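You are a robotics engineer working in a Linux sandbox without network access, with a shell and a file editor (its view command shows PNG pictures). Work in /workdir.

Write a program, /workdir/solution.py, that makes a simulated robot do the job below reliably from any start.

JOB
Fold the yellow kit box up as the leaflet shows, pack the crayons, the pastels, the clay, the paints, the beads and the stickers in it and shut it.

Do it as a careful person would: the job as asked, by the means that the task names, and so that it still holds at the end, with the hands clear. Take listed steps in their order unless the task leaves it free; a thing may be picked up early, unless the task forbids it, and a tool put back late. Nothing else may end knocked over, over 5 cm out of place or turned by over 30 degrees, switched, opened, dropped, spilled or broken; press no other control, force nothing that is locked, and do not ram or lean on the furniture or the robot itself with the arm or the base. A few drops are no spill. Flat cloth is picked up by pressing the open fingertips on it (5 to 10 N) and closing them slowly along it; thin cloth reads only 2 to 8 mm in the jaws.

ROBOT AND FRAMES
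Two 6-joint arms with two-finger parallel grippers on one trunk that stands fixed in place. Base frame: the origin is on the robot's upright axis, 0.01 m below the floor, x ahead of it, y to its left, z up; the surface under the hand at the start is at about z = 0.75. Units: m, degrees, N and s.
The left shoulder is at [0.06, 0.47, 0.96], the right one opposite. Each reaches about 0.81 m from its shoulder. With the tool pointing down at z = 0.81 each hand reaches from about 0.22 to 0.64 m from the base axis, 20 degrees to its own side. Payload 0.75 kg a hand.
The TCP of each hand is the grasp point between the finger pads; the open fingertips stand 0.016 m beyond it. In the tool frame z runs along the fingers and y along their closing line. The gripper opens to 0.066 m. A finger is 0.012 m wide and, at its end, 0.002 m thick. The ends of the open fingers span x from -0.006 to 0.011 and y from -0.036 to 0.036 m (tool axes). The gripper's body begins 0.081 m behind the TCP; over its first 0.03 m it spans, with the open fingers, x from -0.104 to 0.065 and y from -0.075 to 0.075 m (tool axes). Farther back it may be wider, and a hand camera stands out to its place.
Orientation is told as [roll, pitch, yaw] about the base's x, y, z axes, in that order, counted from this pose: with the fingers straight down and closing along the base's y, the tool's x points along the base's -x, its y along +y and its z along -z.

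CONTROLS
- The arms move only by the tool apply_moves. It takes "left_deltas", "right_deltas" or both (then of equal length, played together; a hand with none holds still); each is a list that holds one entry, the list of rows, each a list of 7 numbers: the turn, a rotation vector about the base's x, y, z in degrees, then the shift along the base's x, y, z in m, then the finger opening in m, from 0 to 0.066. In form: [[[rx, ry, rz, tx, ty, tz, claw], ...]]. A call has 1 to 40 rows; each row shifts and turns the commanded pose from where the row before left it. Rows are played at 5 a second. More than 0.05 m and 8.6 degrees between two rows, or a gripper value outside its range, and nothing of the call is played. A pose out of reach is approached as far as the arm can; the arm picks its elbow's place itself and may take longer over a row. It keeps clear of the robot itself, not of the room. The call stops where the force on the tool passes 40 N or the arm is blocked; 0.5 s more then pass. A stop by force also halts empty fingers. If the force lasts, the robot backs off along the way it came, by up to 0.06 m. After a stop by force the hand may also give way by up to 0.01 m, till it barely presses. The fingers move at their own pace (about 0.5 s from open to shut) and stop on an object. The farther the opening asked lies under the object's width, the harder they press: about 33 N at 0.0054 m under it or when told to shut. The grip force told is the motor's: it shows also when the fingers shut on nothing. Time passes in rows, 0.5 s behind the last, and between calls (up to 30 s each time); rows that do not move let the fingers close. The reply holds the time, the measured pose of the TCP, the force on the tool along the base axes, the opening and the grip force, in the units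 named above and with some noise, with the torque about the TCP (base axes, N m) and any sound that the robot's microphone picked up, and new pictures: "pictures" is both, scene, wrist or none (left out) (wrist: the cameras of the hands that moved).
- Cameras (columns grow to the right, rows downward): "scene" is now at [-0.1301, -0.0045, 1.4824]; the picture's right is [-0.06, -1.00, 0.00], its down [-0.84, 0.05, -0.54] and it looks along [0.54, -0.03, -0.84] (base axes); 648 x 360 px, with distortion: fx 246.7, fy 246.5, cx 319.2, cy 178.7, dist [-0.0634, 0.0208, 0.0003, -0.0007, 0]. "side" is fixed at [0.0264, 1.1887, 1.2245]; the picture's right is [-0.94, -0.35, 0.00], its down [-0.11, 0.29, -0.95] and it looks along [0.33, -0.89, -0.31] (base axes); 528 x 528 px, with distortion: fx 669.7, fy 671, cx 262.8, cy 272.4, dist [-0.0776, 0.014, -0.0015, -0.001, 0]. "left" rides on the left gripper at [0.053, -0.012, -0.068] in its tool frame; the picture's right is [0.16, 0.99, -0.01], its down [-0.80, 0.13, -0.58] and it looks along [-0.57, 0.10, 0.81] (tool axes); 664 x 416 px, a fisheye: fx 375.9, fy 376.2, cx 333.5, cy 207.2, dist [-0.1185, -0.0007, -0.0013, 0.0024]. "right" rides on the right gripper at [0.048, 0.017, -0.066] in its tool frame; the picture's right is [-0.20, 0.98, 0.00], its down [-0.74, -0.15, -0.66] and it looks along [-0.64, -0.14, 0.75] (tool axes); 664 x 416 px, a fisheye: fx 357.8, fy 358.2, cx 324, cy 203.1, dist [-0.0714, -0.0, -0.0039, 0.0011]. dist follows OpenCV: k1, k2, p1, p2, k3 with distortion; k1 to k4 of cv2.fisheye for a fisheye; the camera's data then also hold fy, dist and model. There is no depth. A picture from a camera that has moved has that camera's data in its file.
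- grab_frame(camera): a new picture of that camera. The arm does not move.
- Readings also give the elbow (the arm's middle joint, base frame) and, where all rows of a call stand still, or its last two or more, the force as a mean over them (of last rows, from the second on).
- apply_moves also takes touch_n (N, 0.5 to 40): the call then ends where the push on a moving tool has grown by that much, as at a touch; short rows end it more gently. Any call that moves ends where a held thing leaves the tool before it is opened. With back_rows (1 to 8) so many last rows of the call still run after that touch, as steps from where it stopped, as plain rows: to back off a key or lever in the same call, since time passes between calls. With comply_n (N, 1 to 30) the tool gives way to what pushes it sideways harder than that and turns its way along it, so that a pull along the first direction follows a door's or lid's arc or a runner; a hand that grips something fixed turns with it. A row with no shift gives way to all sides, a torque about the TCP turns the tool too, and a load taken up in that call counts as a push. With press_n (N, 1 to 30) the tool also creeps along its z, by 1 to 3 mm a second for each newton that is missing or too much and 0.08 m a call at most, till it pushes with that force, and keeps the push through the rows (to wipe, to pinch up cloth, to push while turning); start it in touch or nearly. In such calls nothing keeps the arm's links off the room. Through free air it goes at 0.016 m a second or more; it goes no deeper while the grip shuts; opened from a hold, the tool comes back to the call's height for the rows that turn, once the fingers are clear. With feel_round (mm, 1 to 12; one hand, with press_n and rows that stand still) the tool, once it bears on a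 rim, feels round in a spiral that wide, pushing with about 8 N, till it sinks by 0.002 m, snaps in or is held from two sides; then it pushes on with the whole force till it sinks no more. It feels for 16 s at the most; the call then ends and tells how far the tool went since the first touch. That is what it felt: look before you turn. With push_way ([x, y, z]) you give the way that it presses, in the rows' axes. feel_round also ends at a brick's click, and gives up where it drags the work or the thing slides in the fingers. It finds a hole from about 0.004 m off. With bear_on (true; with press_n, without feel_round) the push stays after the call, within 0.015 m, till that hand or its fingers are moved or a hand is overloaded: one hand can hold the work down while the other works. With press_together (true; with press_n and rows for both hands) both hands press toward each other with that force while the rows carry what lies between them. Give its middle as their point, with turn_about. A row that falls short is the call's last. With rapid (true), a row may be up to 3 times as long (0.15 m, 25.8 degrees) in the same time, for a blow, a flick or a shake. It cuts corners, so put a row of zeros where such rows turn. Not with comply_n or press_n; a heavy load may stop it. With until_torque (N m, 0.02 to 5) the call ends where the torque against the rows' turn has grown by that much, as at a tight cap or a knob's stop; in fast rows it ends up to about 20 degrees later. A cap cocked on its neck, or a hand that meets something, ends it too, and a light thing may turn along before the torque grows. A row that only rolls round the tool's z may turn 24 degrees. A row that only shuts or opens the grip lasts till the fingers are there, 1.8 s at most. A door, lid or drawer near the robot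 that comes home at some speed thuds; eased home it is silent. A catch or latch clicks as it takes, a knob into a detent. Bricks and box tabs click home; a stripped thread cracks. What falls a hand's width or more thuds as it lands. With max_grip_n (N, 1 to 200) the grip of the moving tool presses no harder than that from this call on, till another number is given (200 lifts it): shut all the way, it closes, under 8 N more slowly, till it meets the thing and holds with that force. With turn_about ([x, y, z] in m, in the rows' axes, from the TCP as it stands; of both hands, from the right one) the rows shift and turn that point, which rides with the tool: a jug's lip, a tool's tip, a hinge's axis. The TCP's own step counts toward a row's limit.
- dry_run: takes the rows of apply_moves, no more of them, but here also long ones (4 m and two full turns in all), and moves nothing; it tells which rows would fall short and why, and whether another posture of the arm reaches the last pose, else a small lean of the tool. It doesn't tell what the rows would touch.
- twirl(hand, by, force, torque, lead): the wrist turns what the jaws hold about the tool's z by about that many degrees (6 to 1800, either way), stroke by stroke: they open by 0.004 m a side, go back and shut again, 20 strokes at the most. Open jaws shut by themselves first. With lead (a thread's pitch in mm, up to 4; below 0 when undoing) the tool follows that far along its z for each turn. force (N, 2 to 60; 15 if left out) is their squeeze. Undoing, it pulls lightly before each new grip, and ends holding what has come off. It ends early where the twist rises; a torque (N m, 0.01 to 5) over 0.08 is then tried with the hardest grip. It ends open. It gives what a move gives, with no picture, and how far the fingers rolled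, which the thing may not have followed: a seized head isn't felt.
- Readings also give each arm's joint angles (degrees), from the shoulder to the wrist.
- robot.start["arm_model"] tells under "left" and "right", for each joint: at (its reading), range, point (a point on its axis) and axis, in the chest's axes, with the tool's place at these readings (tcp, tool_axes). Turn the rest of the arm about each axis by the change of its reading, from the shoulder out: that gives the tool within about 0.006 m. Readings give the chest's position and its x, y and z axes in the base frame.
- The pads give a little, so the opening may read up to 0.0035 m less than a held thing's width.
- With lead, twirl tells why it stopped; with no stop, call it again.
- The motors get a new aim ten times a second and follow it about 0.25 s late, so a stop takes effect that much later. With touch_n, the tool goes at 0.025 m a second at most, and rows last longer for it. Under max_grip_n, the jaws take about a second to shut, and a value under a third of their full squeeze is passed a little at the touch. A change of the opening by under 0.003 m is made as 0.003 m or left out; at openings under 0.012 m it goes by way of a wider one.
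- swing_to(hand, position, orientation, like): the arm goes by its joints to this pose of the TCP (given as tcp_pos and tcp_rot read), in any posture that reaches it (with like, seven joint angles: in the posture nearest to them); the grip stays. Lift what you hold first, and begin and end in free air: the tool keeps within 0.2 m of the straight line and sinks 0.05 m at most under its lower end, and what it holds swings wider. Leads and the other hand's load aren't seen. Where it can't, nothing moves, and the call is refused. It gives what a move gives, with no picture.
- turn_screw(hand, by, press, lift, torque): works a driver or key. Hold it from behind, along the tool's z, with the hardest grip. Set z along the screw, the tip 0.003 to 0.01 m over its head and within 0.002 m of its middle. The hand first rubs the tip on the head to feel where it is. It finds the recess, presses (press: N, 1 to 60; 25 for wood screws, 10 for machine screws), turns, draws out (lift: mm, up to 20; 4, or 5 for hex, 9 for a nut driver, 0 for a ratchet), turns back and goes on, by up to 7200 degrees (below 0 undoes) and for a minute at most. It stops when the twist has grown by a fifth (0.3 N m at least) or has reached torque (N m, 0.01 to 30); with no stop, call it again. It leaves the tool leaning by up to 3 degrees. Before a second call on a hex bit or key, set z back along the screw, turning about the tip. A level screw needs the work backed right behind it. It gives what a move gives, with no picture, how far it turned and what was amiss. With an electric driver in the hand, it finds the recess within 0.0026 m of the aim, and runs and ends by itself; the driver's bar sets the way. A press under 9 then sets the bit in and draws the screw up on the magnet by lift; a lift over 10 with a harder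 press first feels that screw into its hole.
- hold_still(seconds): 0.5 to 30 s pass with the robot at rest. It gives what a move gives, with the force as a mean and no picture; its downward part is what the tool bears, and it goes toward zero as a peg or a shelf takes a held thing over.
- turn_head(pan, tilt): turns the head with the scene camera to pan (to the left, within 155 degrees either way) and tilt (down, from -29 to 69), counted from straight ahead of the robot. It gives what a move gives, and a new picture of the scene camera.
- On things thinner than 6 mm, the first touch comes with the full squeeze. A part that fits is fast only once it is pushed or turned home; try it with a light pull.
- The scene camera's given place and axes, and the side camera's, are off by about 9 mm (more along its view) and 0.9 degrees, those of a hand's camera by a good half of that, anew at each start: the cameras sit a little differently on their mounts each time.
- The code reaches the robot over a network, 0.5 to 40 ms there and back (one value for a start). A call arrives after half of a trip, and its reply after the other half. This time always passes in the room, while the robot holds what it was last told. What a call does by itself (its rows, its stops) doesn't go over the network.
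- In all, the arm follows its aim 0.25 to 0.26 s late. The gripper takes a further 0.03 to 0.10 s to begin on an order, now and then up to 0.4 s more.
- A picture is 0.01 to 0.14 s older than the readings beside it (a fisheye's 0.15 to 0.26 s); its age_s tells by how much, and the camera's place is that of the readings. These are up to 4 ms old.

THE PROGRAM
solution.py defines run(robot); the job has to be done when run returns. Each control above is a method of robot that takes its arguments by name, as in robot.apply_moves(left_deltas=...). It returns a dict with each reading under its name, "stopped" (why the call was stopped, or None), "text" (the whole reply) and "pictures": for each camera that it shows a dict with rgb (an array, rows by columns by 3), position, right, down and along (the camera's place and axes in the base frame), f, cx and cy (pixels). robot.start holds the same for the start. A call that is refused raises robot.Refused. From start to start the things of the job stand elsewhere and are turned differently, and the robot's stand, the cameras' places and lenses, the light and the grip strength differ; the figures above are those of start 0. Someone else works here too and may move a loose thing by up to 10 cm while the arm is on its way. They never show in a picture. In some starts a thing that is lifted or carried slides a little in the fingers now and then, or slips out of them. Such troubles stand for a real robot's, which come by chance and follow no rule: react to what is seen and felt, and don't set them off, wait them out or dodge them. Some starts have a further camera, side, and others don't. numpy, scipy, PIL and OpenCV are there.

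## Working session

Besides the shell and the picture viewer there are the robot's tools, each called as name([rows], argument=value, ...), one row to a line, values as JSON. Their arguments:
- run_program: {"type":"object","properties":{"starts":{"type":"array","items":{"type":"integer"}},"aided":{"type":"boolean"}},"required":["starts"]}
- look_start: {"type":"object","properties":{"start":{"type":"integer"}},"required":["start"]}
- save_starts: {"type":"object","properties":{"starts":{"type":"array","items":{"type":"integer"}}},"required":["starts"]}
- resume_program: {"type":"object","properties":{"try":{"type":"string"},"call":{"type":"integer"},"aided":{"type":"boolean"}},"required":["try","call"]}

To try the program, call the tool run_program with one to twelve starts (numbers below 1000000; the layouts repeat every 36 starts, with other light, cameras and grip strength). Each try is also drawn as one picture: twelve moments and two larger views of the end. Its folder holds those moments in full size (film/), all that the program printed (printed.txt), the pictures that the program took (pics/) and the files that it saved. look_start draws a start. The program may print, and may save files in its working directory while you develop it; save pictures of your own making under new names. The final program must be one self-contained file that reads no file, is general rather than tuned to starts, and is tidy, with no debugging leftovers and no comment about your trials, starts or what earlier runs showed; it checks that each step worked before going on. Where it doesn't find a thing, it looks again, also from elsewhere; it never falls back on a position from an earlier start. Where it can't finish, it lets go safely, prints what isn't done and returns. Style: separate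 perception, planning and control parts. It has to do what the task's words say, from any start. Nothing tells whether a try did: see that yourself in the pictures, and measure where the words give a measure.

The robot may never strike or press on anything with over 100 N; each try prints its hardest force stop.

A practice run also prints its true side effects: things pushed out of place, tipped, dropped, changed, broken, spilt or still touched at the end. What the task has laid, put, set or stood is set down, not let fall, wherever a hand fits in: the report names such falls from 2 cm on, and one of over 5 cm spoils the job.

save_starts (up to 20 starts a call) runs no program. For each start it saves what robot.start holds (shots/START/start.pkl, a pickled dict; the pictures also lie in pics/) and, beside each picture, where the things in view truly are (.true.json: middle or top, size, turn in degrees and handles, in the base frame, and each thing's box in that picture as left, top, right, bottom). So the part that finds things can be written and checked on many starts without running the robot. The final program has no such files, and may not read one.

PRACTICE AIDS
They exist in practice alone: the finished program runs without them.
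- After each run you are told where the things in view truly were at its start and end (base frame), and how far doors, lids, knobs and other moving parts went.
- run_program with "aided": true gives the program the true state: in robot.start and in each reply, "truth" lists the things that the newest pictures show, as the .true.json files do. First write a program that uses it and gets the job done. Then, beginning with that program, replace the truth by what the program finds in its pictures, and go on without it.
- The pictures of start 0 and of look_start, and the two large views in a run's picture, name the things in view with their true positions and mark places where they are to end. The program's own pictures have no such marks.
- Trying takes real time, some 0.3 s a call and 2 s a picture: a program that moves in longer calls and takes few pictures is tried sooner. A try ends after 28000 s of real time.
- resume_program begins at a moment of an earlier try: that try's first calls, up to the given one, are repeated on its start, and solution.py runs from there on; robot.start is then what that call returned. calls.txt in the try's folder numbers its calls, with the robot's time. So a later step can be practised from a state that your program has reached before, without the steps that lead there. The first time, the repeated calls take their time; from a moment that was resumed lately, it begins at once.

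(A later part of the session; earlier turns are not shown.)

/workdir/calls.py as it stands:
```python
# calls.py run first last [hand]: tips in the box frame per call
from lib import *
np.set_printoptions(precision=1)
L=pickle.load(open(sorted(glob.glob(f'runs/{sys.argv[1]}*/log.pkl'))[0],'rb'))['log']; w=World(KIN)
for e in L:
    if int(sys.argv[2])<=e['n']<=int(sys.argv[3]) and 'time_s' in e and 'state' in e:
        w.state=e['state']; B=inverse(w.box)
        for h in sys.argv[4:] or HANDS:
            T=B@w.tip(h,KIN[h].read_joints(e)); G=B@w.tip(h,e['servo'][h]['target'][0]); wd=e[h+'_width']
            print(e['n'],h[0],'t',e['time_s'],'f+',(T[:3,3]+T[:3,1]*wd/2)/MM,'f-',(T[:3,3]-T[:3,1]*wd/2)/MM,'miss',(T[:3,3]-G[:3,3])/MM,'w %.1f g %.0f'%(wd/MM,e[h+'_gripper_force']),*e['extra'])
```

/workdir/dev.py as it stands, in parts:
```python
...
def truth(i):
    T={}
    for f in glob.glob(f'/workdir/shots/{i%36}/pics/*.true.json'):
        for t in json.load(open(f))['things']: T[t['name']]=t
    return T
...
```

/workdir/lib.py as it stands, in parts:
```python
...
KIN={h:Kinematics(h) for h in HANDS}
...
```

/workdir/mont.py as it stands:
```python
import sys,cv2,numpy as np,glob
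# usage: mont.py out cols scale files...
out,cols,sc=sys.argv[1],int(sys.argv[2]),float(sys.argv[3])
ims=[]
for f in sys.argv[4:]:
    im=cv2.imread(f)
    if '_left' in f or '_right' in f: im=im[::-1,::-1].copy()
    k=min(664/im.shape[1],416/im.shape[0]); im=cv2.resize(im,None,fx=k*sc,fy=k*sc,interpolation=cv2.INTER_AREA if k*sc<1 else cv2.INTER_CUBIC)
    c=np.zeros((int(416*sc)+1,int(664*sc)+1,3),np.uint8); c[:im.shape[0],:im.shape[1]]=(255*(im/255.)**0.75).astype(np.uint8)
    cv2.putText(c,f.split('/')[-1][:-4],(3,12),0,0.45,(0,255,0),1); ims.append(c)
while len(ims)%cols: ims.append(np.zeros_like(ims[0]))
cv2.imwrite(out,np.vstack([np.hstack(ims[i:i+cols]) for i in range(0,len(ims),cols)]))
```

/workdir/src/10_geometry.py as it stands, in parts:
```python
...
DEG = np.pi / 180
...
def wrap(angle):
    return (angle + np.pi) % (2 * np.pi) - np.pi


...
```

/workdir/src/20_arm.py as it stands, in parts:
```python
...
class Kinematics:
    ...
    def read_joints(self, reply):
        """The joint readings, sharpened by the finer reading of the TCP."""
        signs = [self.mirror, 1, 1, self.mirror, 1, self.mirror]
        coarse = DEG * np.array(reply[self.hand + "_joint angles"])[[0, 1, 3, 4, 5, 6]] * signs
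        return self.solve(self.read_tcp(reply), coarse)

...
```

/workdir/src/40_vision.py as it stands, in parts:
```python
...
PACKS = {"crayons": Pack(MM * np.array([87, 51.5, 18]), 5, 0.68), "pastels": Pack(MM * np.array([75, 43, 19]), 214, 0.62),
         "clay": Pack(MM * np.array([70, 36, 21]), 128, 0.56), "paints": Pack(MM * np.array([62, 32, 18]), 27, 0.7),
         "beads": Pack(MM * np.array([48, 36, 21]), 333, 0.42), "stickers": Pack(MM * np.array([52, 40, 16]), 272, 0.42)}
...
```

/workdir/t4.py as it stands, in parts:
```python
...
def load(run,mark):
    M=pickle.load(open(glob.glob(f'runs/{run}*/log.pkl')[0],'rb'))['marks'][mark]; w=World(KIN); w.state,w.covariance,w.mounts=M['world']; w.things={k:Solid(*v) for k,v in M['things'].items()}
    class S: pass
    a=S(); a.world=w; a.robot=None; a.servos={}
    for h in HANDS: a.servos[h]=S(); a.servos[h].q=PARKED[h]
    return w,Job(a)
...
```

```bash
cd /workdir && cat src/50_plan.py; grep -n "^def \|^class \|^[A-Z_, ]* = \|    def " src/20_arm.py; sed -n '/^def finger_section/,$p' src/20_arm.py; cat src/e7.py; cat mock.py
```

```text
# ======================================================================================
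# Planning: reach and clearance
#
# A stroke is a dict of phases, each a list of waypoints. It begins and ends in free air.
# ======================================================================================
FAST, MEDIUM, SLOW = 0.035, 0.012, 0.005  # metres a row
Waypoint = namedtuple("Waypoint", "tip width pace load angles heading", defaults=(MEDIUM, NO_LOAD, None, None))
Plan = namedtuple("Plan", "cost hand stroke spheres make")
PARKED = {"left": DEG * np.array([-15, 5, 80, 0, 85, 0]), "right": DEG * np.array([15, 5, 80, 0, 85, 0])}
LEAST_CLEARANCE, GOOD_CLEARANCE = 1 * MM, 18 * MM
UNMOVED = np.eye(4)


def shortfall(value, good, worst):
    """0 where a value is good, rising to 1 where it is at its worst."""
    return np.maximum((good - value) / (good - worst), 0) ** 2


def posture_cost(q):
    margins = np.minimum(q - JOINT_RANGE[0], JOINT_RANGE[1] - q) / DEG
    elbow, wrist = q[..., 2] / DEG, q[..., 4] / DEG
    cost = shortfall(margins, 25, 4).sum(-1) + 2 * shortfall(elbow, 60, 24) + shortfall(elbow, 112, 140) + shortfall(wrist, 25, 5)
    return np.where((margins.min(-1) < 4) | (elbow < 24) | (wrist < 5), np.inf, cost)


def sphere_gap(first, second):
    return np.min(cdist(first[:, :3], second[:, :3]) - first[:, 3:] - second[:, 3])


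def solid_gaps(spheres, frames, halves):
    """Gaps [moment, solid, sphere]; the solids are given by their inverse poses and half sizes."""
    local = spheres[:, None, :, :3] @ frames[..., :3, :3].swapaxes(-1, -2) + frames[..., None, :3, 3]
    return np.linalg.norm(np.maximum(np.abs(local) - halves[:, None], 0), axis=-1) - spheres[:, None, :, 3]


class Room:
    """Tells how far the arms are from everything else."""

    def __init__(self, world):
        self.world, self.known_frames = world, {}
        solids = world.solids({})
        self.names, self.halves = list(solids), np.array([solid.size / 2 for solid in solids.values()])

    def frames(self, angles):
        key = tuple((name, round(angle, 2)) for name, angle in angles.items())
        if key not in self.known_frames:
            self.known_frames[key] = np.linalg.inv([solid.pose for solid in self.world.solids(angles).values()])
        return self.known_frames[key]

    def spheres(self, hand, tips, joints, widths):
        """For each moment, spheres around the fingers, the hand and the forearm: x, y, z, radius."""
        tcps, spheres = tips @ inverse(TIP), hand_spheres(widths, self.world.mounts[hand])
        spheres[..., :3] = spheres[..., :3] @ tcps[:, :3, :3].swapaxes(1, 2) + tcps[:, None, :3, 3]
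        forearm = np.full((len(tips), 6, 4), 0.038)
        forearm[..., :3] = np.linspace(tcps[:, :3, 3] - WRIST_TO_TCP * tcps[:, :3, 2],
                                       self.world.kinematics[hand].elbows(joints), 7, axis=1)[:, 1:]
        return np.concatenate([spheres, forearm], 1)

    def clearances(self, spheres, touched=(), angles=({},), motion=UNMOVED):
        """For each moment, the least distance to the table and the things on it; the fingers may touch those named."""
        frames = np.array([self.frames(each or {}) for each in angles])
        frames[:, :len(PANELS)] = frames[:, :len(PANELS)] @ inverse(motion)
        gaps = solid_gaps(spheres, frames, self.halves)
        gaps[:, [name in touched for name in self.names], :FINGER_SPHERES] = np.inf
        heights = spheres[..., 2] - spheres[..., 3] - self.world.table
        return np.minimum(gaps.min((1, 2)), heights[:, FINGER_SPHERES if touched else 0:].min(1))

    def lifted(self, hand, q, height):
        """Joints at which the hand has risen and drawn back a little toward its shoulder."""
        tip = self.world.tip(hand, q)
        back = unit((self.world.kinematics[hand].shoulder - tip[:3, 3]) * [1, 1, 0])
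        higher = self.world.joints_for(hand, pose(height * (Z + 0.3 * back)) @ tip, q)
        return q if posture_cost(higher) == np.inf else higher

    def route(self, starts, goals):
        """Stations (joints and opening for both hands) of a clear way through free air."""
        ways = {}
        for hand in HANDS:
            (first, opening), (last, width) = starts[hand], goals.get(hand, starts[hand])
            ways[hand] = [[first, first, last, last], [first, last, last, last], [first, first, first, last]]
            for height in (0.04, 0.1):
                up, over = self.lifted(hand, first, height), self.lifted(hand, last, height)
                ways[hand] += [[first, up, over, last]]
            ways[hand] += [[first, up, PARKED[hand], last], [first, PARKED[hand], over, last]]
            ways[hand] = [self.trace(hand, list(zip(way, (opening, opening, width, width))))
                          for way in ways[hand][:None if hand in goals else 1]]
        options = []
        for left, right in itertools.product(*ways.values()):
            gaps = np.array([sphere_gap(a, b) for a, b in zip(left.spheres, right.spheres)])
            options.append((left.cost + right.cost + 30 * max(min(gaps[0], gaps[-1], 0.03) - gaps.min(), 0), left, right))
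        _, left, right = min(options, key=lambda option: option[0])
        return [dict(zip(HANDS, stations)) for stations in zip(left.stroke[1:], right.stroke[1:])]

    def trace(self, hand, stations):
        states = np.array([np.r_[q, width] for q, width in stations])
        length = np.abs(np.diff(states, axis=0)).max(1).sum()
        states = np.concatenate(np.linspace(states[:-1], states[1:], 12, axis=1))
        spheres = self.spheres(hand, np.array([self.world.tip(hand, q) for q in states[:, :6]]), states[:, :6], states[:, 6])
        gaps = self.clearances(spheres)
        return Plan(0.05 * length + 50 * max(min(gaps[0], gaps[-1], 0.025) - gaps.min(), 0), hand, stations, spheres, None)


def key_waypoints(stroke):
    """The waypoints of a stroke without those that hardly differ from the one before."""
    kept = []
    for phase in stroke.values():
        for point in phase:
            least = 0.004 if point is phase[-1] else 0.02
            if not kept or np.linalg.norm((point.tip - kept[-1].tip) * [0.06, 0.06, 0.06, 1]) > least:
                kept.append(point)
    return kept


class Options:
    """The ways in which one hand might do a stroke: one for each combination of the choices."""

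    def __init__(self, world, hand, make, choices, touched=(), margin=0.0):
        self.world, self.hand, self.touched, self.margin, self.room = world, hand, touched, margin, Room(world)
        makers = [partial(make, world, hand, **dict(zip(choices, values))) for values in itertools.product(*choices.values())]
        drafts = [Plan((maker.keywords.get("lean", 0) / 55) ** 2, hand, maker(), None, maker) for maker in makers]
        self.drafts = [draft for draft in drafts if draft.stroke]
        self.waypoints = [key_waypoints(draft.stroke) for draft in self.drafts]
        self.tips = np.array([point.tip for points in self.waypoints for point in points]).reshape(-1, 4, 4)
        self.firsts = np.cumsum([0] + [len(points) for points in self.waypoints])[:-1]

    def reach(self, motion):
        """The joints at all waypoints and the cost of each way's postures, were the box moved by `motion`."""
        joints = self.world.joints_for(self.hand, motion @ self.tips)
        jumps = np.abs(joints - np.roll(joints, 1, 0)).max(1) > 100 * DEG
        jumps[self.firsts] = False
        costs = np.maximum.reduceat(np.where(jumps, np.inf, posture_cost(joints)), self.firsts)
        return joints, costs + [draft.cost for draft in self.drafts]

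    def plans(self, motion=UNMOVED):
        """The ways that are within reach and clear of everything else, the best first."""
        joints, costs = self.reach(motion)
        found = []
        for draft, points, first, cost in zip(self.drafts, self.waypoints, self.firsts, costs):
            if cost == np.inf or not all(within(self.world.table_outline, (motion @ point.tip)[:3, 3], 0.045)
                                         for point in draft.stroke.get("land", ())):
                continue
            part = slice(first, first + len(points))
            spheres = self.room.spheres(self.hand, motion @ self.tips[part], joints[part], [point.width for point in points])
            clearance = self.room.clearances(spheres, self.touched, [point.angles for point in points], motion).min() - self.margin
            if clearance > LEAST_CLEARANCE:
                cost += 3 * shortfall(clearance, GOOD_CLEARANCE, 0) + 0.02 * np.abs(joints[first] - PARKED[self.hand]).sum()
                found.append(draft._replace(cost=cost, spheres=spheres.reshape(-1, 4)))
        return sorted(found, key=lambda plan: plan.cost)


def strain(world, worker, holder):
    """How nearly the working hand turns or tips the box under the holding one."""
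    hold = holder.stroke["hold"][0]
    if not hold.load[2] < -1:
        return 0
    levers, forces = np.array([(point.tip[:3, 3] - hold.tip[:3, 3], point.load[:3]) for phase in worker.stroke.values()
                               for point in phase]).transpose(1, 0, 2)
    forces[:, 2] = np.maximum(forces[:, 2], 0)
    torques = cross(levers, forces)
    bearing = transform(inverse(world.box), hold.tip[:3, 3] + cross(Z, torques) / (forces[:, 2:] + hold.load[2]))
    return (np.abs(torques[:, 2]).max() / 0.8) ** 2 + shortfall(np.abs(bearing[:, 0]).max(), 0.05, 0.11)


Team = namedtuple("Team", "cost worker holder")
NO_TEAM = Team(np.inf, None, None)


def best_team(world, pairings, motion=UNMOVED):
    """The best plans for a working and a holding hand that keep clear of each other, from pairs of Options."""
    best = NO_TEAM
    for working, holding in pairings:
        workers = working.plans(motion)
        holders = holding.plans(motion) if workers else []
        for worker in workers:
            for holder in holders:
                if worker.cost + holder.cost >= best.cost - 0.3:
                    break
                if sphere_gap(worker.spheres[::7], holder.spheres) > 8 * MM:
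                    gap = sphere_gap(worker.spheres, holder.spheres)
                    cost = worker.cost + holder.cost + 3 * shortfall(gap, 35 * MM, 8 * MM)
                    if gap > 8 * MM and cost < best.cost:
                        best = min(best, Team(cost + strain(world, worker, holder), worker, holder), key=lambda team: team.cost)
    return best


4:OPEN = 0.066
5:TOOL_DOWN = np.diag([-1.0, 1.0, -1.0])
6:TIP = pose((0.0027, 0, 0.016))  # middle of the fingertips in the tool frame
7:UPPER_ARM = np.array([0.05955, 0, 0.3])
8:KINK = np.arctan2(UPPER_ARM[0], UPPER_ARM[2])
9:FOREARM = 0.3
10:WRIST_TO_TCP = 0.1997
11:JOINT_RANGE = DEG * np.array([[-175, -104, 2, -175, -105, -175], [175, 70, 178, 175, 126, 175]])
12:JOINT_STIFFNESS = np.array([43.0, 265, 227, 78, 37, 10.4])  # N m / rad
13:SAG_PER_LOAD = DEG * np.array([0, 2.57, 1.70, 3.59, 3.22, 0])
14:FRICTION = DEG * np.array([0.06, -0.06, 0.11, 0.15, 0.17, 0.18])
15:FRICTION_PER_LOAD = DEG * np.array([0, 2.01, 0.79, 1.72, 1.07, 0])
16:START_LEAD = DEG * np.array([0, 0.22, 0.05, 0, 0, 0])
17:BASE_PLATE = Solid(pose((-0.015, 0, 0.8)), np.array([0.4, 1.2, 0.07]))
20:class Kinematics:
23:    def __init__(self, hand):
28:    def chain(self, q):
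39:    def forward(self, q):
42:    def solve(self, tcp, near=None):
58:    def elbows(self, joints):
61:    def read_tcp(self, reply):
65:    def read_joints(self, reply):
71:    def gravity_load(self, q):
81:    def deflection(self, q, load):
87:def finger_section(height, width):
94:FINGER = MM * np.array([(2.4, 2, 12, 5), (1.6, 4.5, 2, 8), (6, 8, -12, 8), (-5, 8, -12, 8), (9, 12, -27, 10),
96:FINGER_SPHERES = 2 * len(FINGER)
97:BODY = MM * np.array([(x, y, -80, 19) for x in (-11, 13) for y in (-60, -30, 0, 30, 60)]
99:FINGER_EDGES = np.concatenate([finger_section(height, 0) - TIP[:3, 3] for height in np.arange(0, 0.06, MM)])
102:def hand_spheres(widths, mount):
def finger_section(height, width):
    """Corners of the finger on the tool's +y side at a height above its tip."""
    near, far = 0.00764 + 0.204 * height, -0.00218 - 0.356 * height
    inner, outer = width / 2 + 0.0974 * height, width / 2 + 0.00174 + 0.427 * min(height, 0.058)
    return np.array([[x, y, 0.016 - height] for x, y in ((near, outer), (near, inner), (far, inner), (far, outer))])


FINGER = MM * np.array([(2.4, 2, 12, 5), (1.6, 4.5, 2, 8), (6, 8, -12, 8), (-5, 8, -12, 8), (9, 12, -27, 10),
                        (-11, 12, -27, 10), (12, 16, -44, 13), (-15, 16, -44, 13)])
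FINGER_SPHERES = 2 * len(FINGER)
BODY = MM * np.array([(x, y, -80, 19) for x in (-11, 13) for y in (-60, -30, 0, 30, 60)]
                     + [(-5, 0, -112, 36), (-5, 0, -152, 36), (0, 0, -200, 45), (-50, 0, -120, 20), (-82, 0, -108, 29)])
FINGER_EDGES = np.concatenate([finger_section(height, 0) - TIP[:3, 3] for height in np.arange(0, 0.06, MM)])


def hand_spheres(widths, mount):
    """For each opening, spheres around the fingers, the gripper's body and its camera, in the tool frame."""
    shut = np.r_[FINGER, FINGER * [1, -1, 1, 1], BODY, [[*(mount[:3, 3] - 0.008 * mount[:3, 2]), 0.017]]]
    spheres = np.tile(shut, (len(widths), 1, 1))
    spheres[:, :FINGER_SPHERES, 1] += np.outer(widths, np.repeat([0.5, -0.5], len(FINGER)))
    return spheres


def experiment(a, w):
    j = spy(Job(a), ('lift', 'fold'))
    S = [('cal', lambda: calibrated(a), 'lid', -9), ('s1', lambda: j.fold_side('left'), 'left side', 60), ('s2', lambda: j.fold_side('right'), 'right side', 60),
         ('e1', lambda: j.fold_ear('left front ear', 135 * DEG), 'left front ear', 50), ('e2', lambda: j.fold_ear('right front ear', 135 * DEG), 'right front ear', 50),
         ('f1', j.raise_front, 'front wall', 30), ('f2', j.lock_front, 'front wall', 80),
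         ('b1', lambda: j.fold_ear('left back ear', 150 * DEG), 'left back ear', 50), ('b2', lambda: j.fold_ear('right back ear', 150 * DEG), 'right back ear', 50),
         ('w1', lambda: j.fold_lid_part('left lid wing', 162 * DEG), 'left lid wing', 50), ('w2', lambda: j.fold_lid_part('right lid wing', 162 * DEG), 'right lid wing', 50),
         ('w3', lambda: j.fold_lid_part('lid flap', 162 * DEG), 'lid flap', 50)]
    done = pickle.loads(base64.b64decode(SAVED)).get('name'); k = [s[0] for s in S].index(done) + 1 if done else 0
    for tag, f, n, least in S[k:]:
        f(); sync(tag, 'left', 'right'); R.mark(tag)
        if w.angles[n] < least * DEG: break
    snap('end', 'scene')
# python3 mock.py [start] : dry-runs solution.py on an ideal robot (no contacts), prints say.txt tail
import os; os.environ['OMP_NUM_THREADS']='1'
import sys,pickle,json,numpy as np
from dev import shot,truth
G={'MOCK':1}; exec(compile(open('solution.py').read(),'solution.py','exec'),G); globals().update({k:v for k,v in G.items() if not k.startswith('__')})
i=int(sys.argv[1]) if len(sys.argv)>1 else 0
class Mock:
    class Refused(Exception): pass
    def __init__(s,i):
        s.start=shot(i); s.start['truth']=list(truth(i).values()); s.k={h:Kinematics(h) for h in HANDS}; s.t=0; s.pics=0; s.calls=0
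        s.q={h:s.k[h].read_joints(s.start) for h in HANDS}; s.cmd={h:Servo(s.k[h],s.start).command for h in HANDS}; s.w={h:OPEN for h in HANDS}
        M=pickle.loads(G['base64'].b64decode(G['SAVED'])) if 'SAVED' in G else {}
        for h,d in M.get('servo',{}).items(): s.q[h]=d['q']; s.cmd[h]=d['command']; s.w[h]=d['width']
    def reply(s):
        r=dict(s.start,pictures={},stopped=None,text='time',time_s=s.t); s.calls+=1
        for h in HANDS:
            T=s.k[h].forward(s.q[h]); m=s.k[h].mirror
            r[h+'_tcp_pos']=T[:3,3]; r[h+'_tcp_rot']=Rotation.from_matrix(T[:3,:3]@TOOL_DOWN).as_euler('xyz',degrees=True)
            r[h+'_joint angles']=np.insert(s.q[h]*[m,1,1,m,1,m]/DEG,2,0); r[h+'_width']=s.w[h]; r[h+'_mean force']=np.zeros(3)
        return r
    def apply_moves(s,**kw):
        for h in HANDS:
            if h+'_deltas' not in kw: continue
            rows=np.array(kw[h+'_deltas'][0]); assert len(rows)<=40
            for d in rows:
                assert 0<=d[6]<=.066
                s.cmd[h]=pose(s.cmd[h][:3,3]+d[3:6],rotation(d[:3]*DEG)@s.cmd[h][:3,:3]); s.w[h]=d[6]
                qc=s.k[h].solve(s.cmd[h],s.q[h]); q=qc
                for _ in range(4): q=qc+SAG_PER_LOAD*s.k[h].gravity_load(q)
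                s.q[h]=q
        s.t+=len(rows)*.2+.5
        return s.reply()
    def hold_still(s,seconds): s.t+=seconds; return s.reply()
    def turn_head(s,**kw): return dict(s.reply(),pictures={'scene':s.start['pictures']['scene']})
    def grab_frame(s,camera): s.pics+=1; return dict(stopped=None,text='taken',truth=s.start['truth'],pictures={camera:s.start['pictures'][camera]})
G['World'].refine=lambda s,views,*a,**k:[999]*len(views); G['align_to_blank']=lambda v,e:e
G['Arms'].land=lambda s,goals:goals and s.move({h:[g] for h,g in goals.items()},rest=6)
m=Mock(i); os.makedirs('/tmp/mock',exist_ok=True); os.chdir('/tmp/mock'); G['run'](m)
t=open('say.txt').read(); print('ERROR '+t[-400:] if 'Traceback' in t or 'Error' in t or 'Failure' in t else 'ok','time %.0f calls %d pics %d'%(m.t,m.calls,m.pics))
```

```bash
cd /workdir && python3 calls.py 055_start9 299 310 r | cut -c1-200; cat > t11.py <<'E'
from lib import *
P=pickle.load(open('runs/055_start9/log.pkl','rb'))
for e in P['log']:
    if 303<=e['n']<=309 and 'right_width' in e:
        s=e['servo']['right']; print(e['n'], KIN['right'].read_joints(e)/DEG, s['target'][0]/DEG, e['right_wrist_force'], e['extra'])
import collections
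D=[]
for i in range(36):
    T=truth(i)
    for n in PACKS:
        if n in T:
            c=np.array(T[n]['centre']); h='left' if c[1]>0 else 'right'; d=(c-KIN[h].shoulder)[:2]; a=abs(wrap(2*(np.arctan2(d[1],d[0])-T[n]['yaw']*DEG))/2)/DEG
            D.append((np.linalg.norm(d),a,i,n))
D.sort(); print(len(D)); print([(round(d,2),i) for d,a,i,n in D[:8]]); print([(round(d,3),round(a),i,n[:3]) for d,a,i,n in D if d>0.585])
E
python3 t11.py
```

```text
303 [36.8803 40.4778 80.1313 51.8418 51.9769 -6.6448] [36.8145 39.9472 81.2343 52.0839 51.3527 -7.5421] [1.3, 0.7, 4.8] []
304 [36.7612 37.5058 79.1326 49.4038 54.8409 -3.1084] [36.7756 37.0328 80.1707 49.7068 53.9033 -3.6845] [0.1, 1.6, -5.4] []
305 [27.826  35.0183 90.5813 39.007  52.0647 80.9764] [27.989  34.8727 91.0198 38.7136 51.9679 81.0748] [9.6, 6.2, -4.3] []
306 [27.6694 37.6763 90.5566 42.3467 49.6001 77.9366] [28.3971 39.7088 91.2353 41.5125 47.8828 77.1491] [-13.7, -14.0, 29.7] []
307 [28.8967 38.7345 88.2682 41.9507 48.3716 80.78  ] [30.9584 40.6988 89.1613 41.1655 47.4192 80.1145] [-6.6, -11.6, 25.3] []
309 [29.4085 38.8703 87.9935 41.83   48.0659 80.7666] [30.9584 40.6988 89.1613 41.1655 47.4192 80.1145] [2.4, -11.3, 11.2] []
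216
[(np.float64(0.18), 33), (np.float64(0.19), 17), (np.float64(0.19), 4), (np.float64(0.2), 22), (np.float64(0.21), 2), (np.float64(0.21), 27), (np.float64(0.21), 22), (np.float64(0.21), 20)]
[(np.float64(0.586), 47, 9, 'cla'), (np.float64(0.587), 47, 29, 'bea'), (np.float64(0.593), 29, 27, 'cla'), (np.float64(0.594), 11, 33, 'cra'), (np.float64(0.595), 64, 17, 'cra'), (np.float64(0.595), 40, 30, 'pai'), (np.float64(0.598), 35, 18, 'sti'), (np.float64(0.598), 5, 9, 'pai'), (np.float64(0.6), 82, 4, 'pas'), (np.float64(0.604), 63, 12, 'sti'), (np.float64(0.604), 76, 25, 'pas'), (np.float64(0.606), 87, 14, 'pas'), (np.float64(0.608), 60, 23, 'pai'), (np.float64(0.609), 86, 21, 'cra'), (np.float64(0.61), 82, 26, 'cra'), (np.float64(0.617), 51, 34, 'sti'), (np.float64(0.618), 31, 9, 'pas'), (np.float64(0.621), 3, 8, 'cra'), (np.float64(0.623), 34, 3, 'pai'), (np.float64(0.624), 8, 35, 'pai'), (np.float64(0.633), 70, 13, 'pai'), (np.float64(0.635), 47, 18, 'pas'), (np.float64(0.636), 63, 35, 'cla'), (np.float64(0.642), 22, 25, 'bea'), (np.float64(0.642), 34, 28, 'pai'), (np.float64(0.643), 31, 27, 'pas'), (np.float64(0.656), 68, 32, 'cla'), (np.float64(0.661), 88, 20, 'pai'), (np.float64(0.665), 30, 2, 'bea'), (np.float64(0.672), 15, 5, 'pas'), (np.float64(0.672), 70, 14, 'bea')]Traceback (most recent call last):
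  File "/workdir/calls.py", line 9, in <module>
    T=B@w.tip(h,KIN[h].read_joints(e)); G=B@w.tip(h,e['servo'][h]['target'][0]); wd=e[h+'_width']
                ~~~^^^
KeyError: 'r'
```

```bash
cd /workdir && python3 calls.py 055_start9 299 310 right | cut -c1-200; grep -n "TRUE" runs/055_start9/say.txt | tail -13 | cut -c1-90; d=runs/055_start9/pics; python3 mont.py v/m.png 3 0.6 $(ls $d/*.png | tail -12 | head -6)
```

```text
299 r t 598.9 f+ [-1.5  0.4 99.9] f- [-1.5  9.5 91.7] miss [-1.5 -2.4  1.1] w 12.2 g 0
300 r t 604.9 f+ [-1.5  0.5 99.6] f- [-1.5  9.6 91.4] miss [-1.5 -2.3  0.8] w 12.2 g 0
302 r t 605.9 f+ [-1.5  0.5 99.6] f- [-1.5  9.6 91.4] miss [-1.5 -2.3  0.8] w 12.2 g 0
303 r t 607.6 f+ [-1.6  0.5 99.5] f- [-1.6  9.6 91.3] miss [-1.6 -2.3  0.7] w 12.2 g 0
304 r t 608.5 f+ [ -0.7   1.6 129.7] f- [ -0.7  10.6 121.5] miss [-0.7 -1.2  0.8] w 12.2 g 0
305 r t 611.9 f+ [-35.8 121.4  71.4] f- [ 30.3 121.2  71.2] miss [-2.7 -0.2  1.3] w 66.1 g 0
306 r t 614.2 f+ [-40.4 118.4  53. ] f- [ 25.7 117.2  52.4] miss [-7.4 -0.7 22.7] w 66.1 g 0
307 r t 615.8 f+ [-50.4 107.9  54.2] f- [ 15.6 104.9  52.6] miss [-17.4   9.9  23.4] w 66.1 g 0
309 r t 618.5 f+ [-50.2 103.6  54.3] f- [ 15.4 101.1  52.3] miss [-17.4   5.8  23.3] w 65.7 g 0
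22:[268] dragged TRUE ([0.419, -0.024, 0.745], -169.0, 0) fw=89.5 iw=99.8 lfe=89.6 ls=88.7
25:[284] l1 TRUE ([0.421, -0.023, 0.745], -169.0, 0) fw=89.5 iw=100.7 l=-1.7 lf=55.6 lfe=8
28:[295]  TRUE ([0.42, -0.021, 0.745], -169.0, 0) fw=90.1 iw=101.7 l=22.7 lf=55.6 llw=95.7
29:[297]  TRUE ([0.42, -0.021, 0.745], -169.0, 0) fw=90.0 iw=101.7 l=24.2 lf=62.8 llw=95.7
31:[301]  TRUE ([0.423, -0.05, 0.745], -169.0, 0) fw=89.6 iw=101.0 l=71.1 lf=56.1 llw=95.7
33:[308]  TRUE ([0.435, -0.031, 0.745], -170.0, 0) bw=90.6 fw=89.6 iw=101.0 l=69.1 lbe=90.
36:[310]  TRUE ([0.435, -0.028, 0.745], -170.0, 0) bw=90.6 fw=89.6 iw=101.0 l=69.5 lbe=91.
39:[312]  TRUE ([0.435, -0.028, 0.745], -170.0, 0) bw=90.6 fw=89.6 iw=101.0 l=75.3 lbe=91.
42:[314]  TRUE ([0.433, -0.024, 0.745], -171.0, 0) bw=90.6 fw=89.6 iw=101.0 l=80.6 lbe=91.
43:[316]  TRUE ([0.427, -0.018, 0.745], -172.0, 0) bw=86.8 fw=89.5 iw=101.0 l=84.9 lbe=89.
45:[318]  TRUE ([0.427, -0.018, 0.745], -172.0, 0) bw=88.2 fw=89.6 iw=101.0 l=94.0 lbe=90.
47:[322]  TRUE ([0.428, -0.025, 0.745], -172.0, 0) bw=87.6 fw=89.6 iw=101.0 lbe=89.7 lf=85
48:[325] end TRUE ([0.428, -0.025, 0.745], -172.0, 0) bw=87.6 fw=89.6 iw=101.0 lbe=89.7 lf
```

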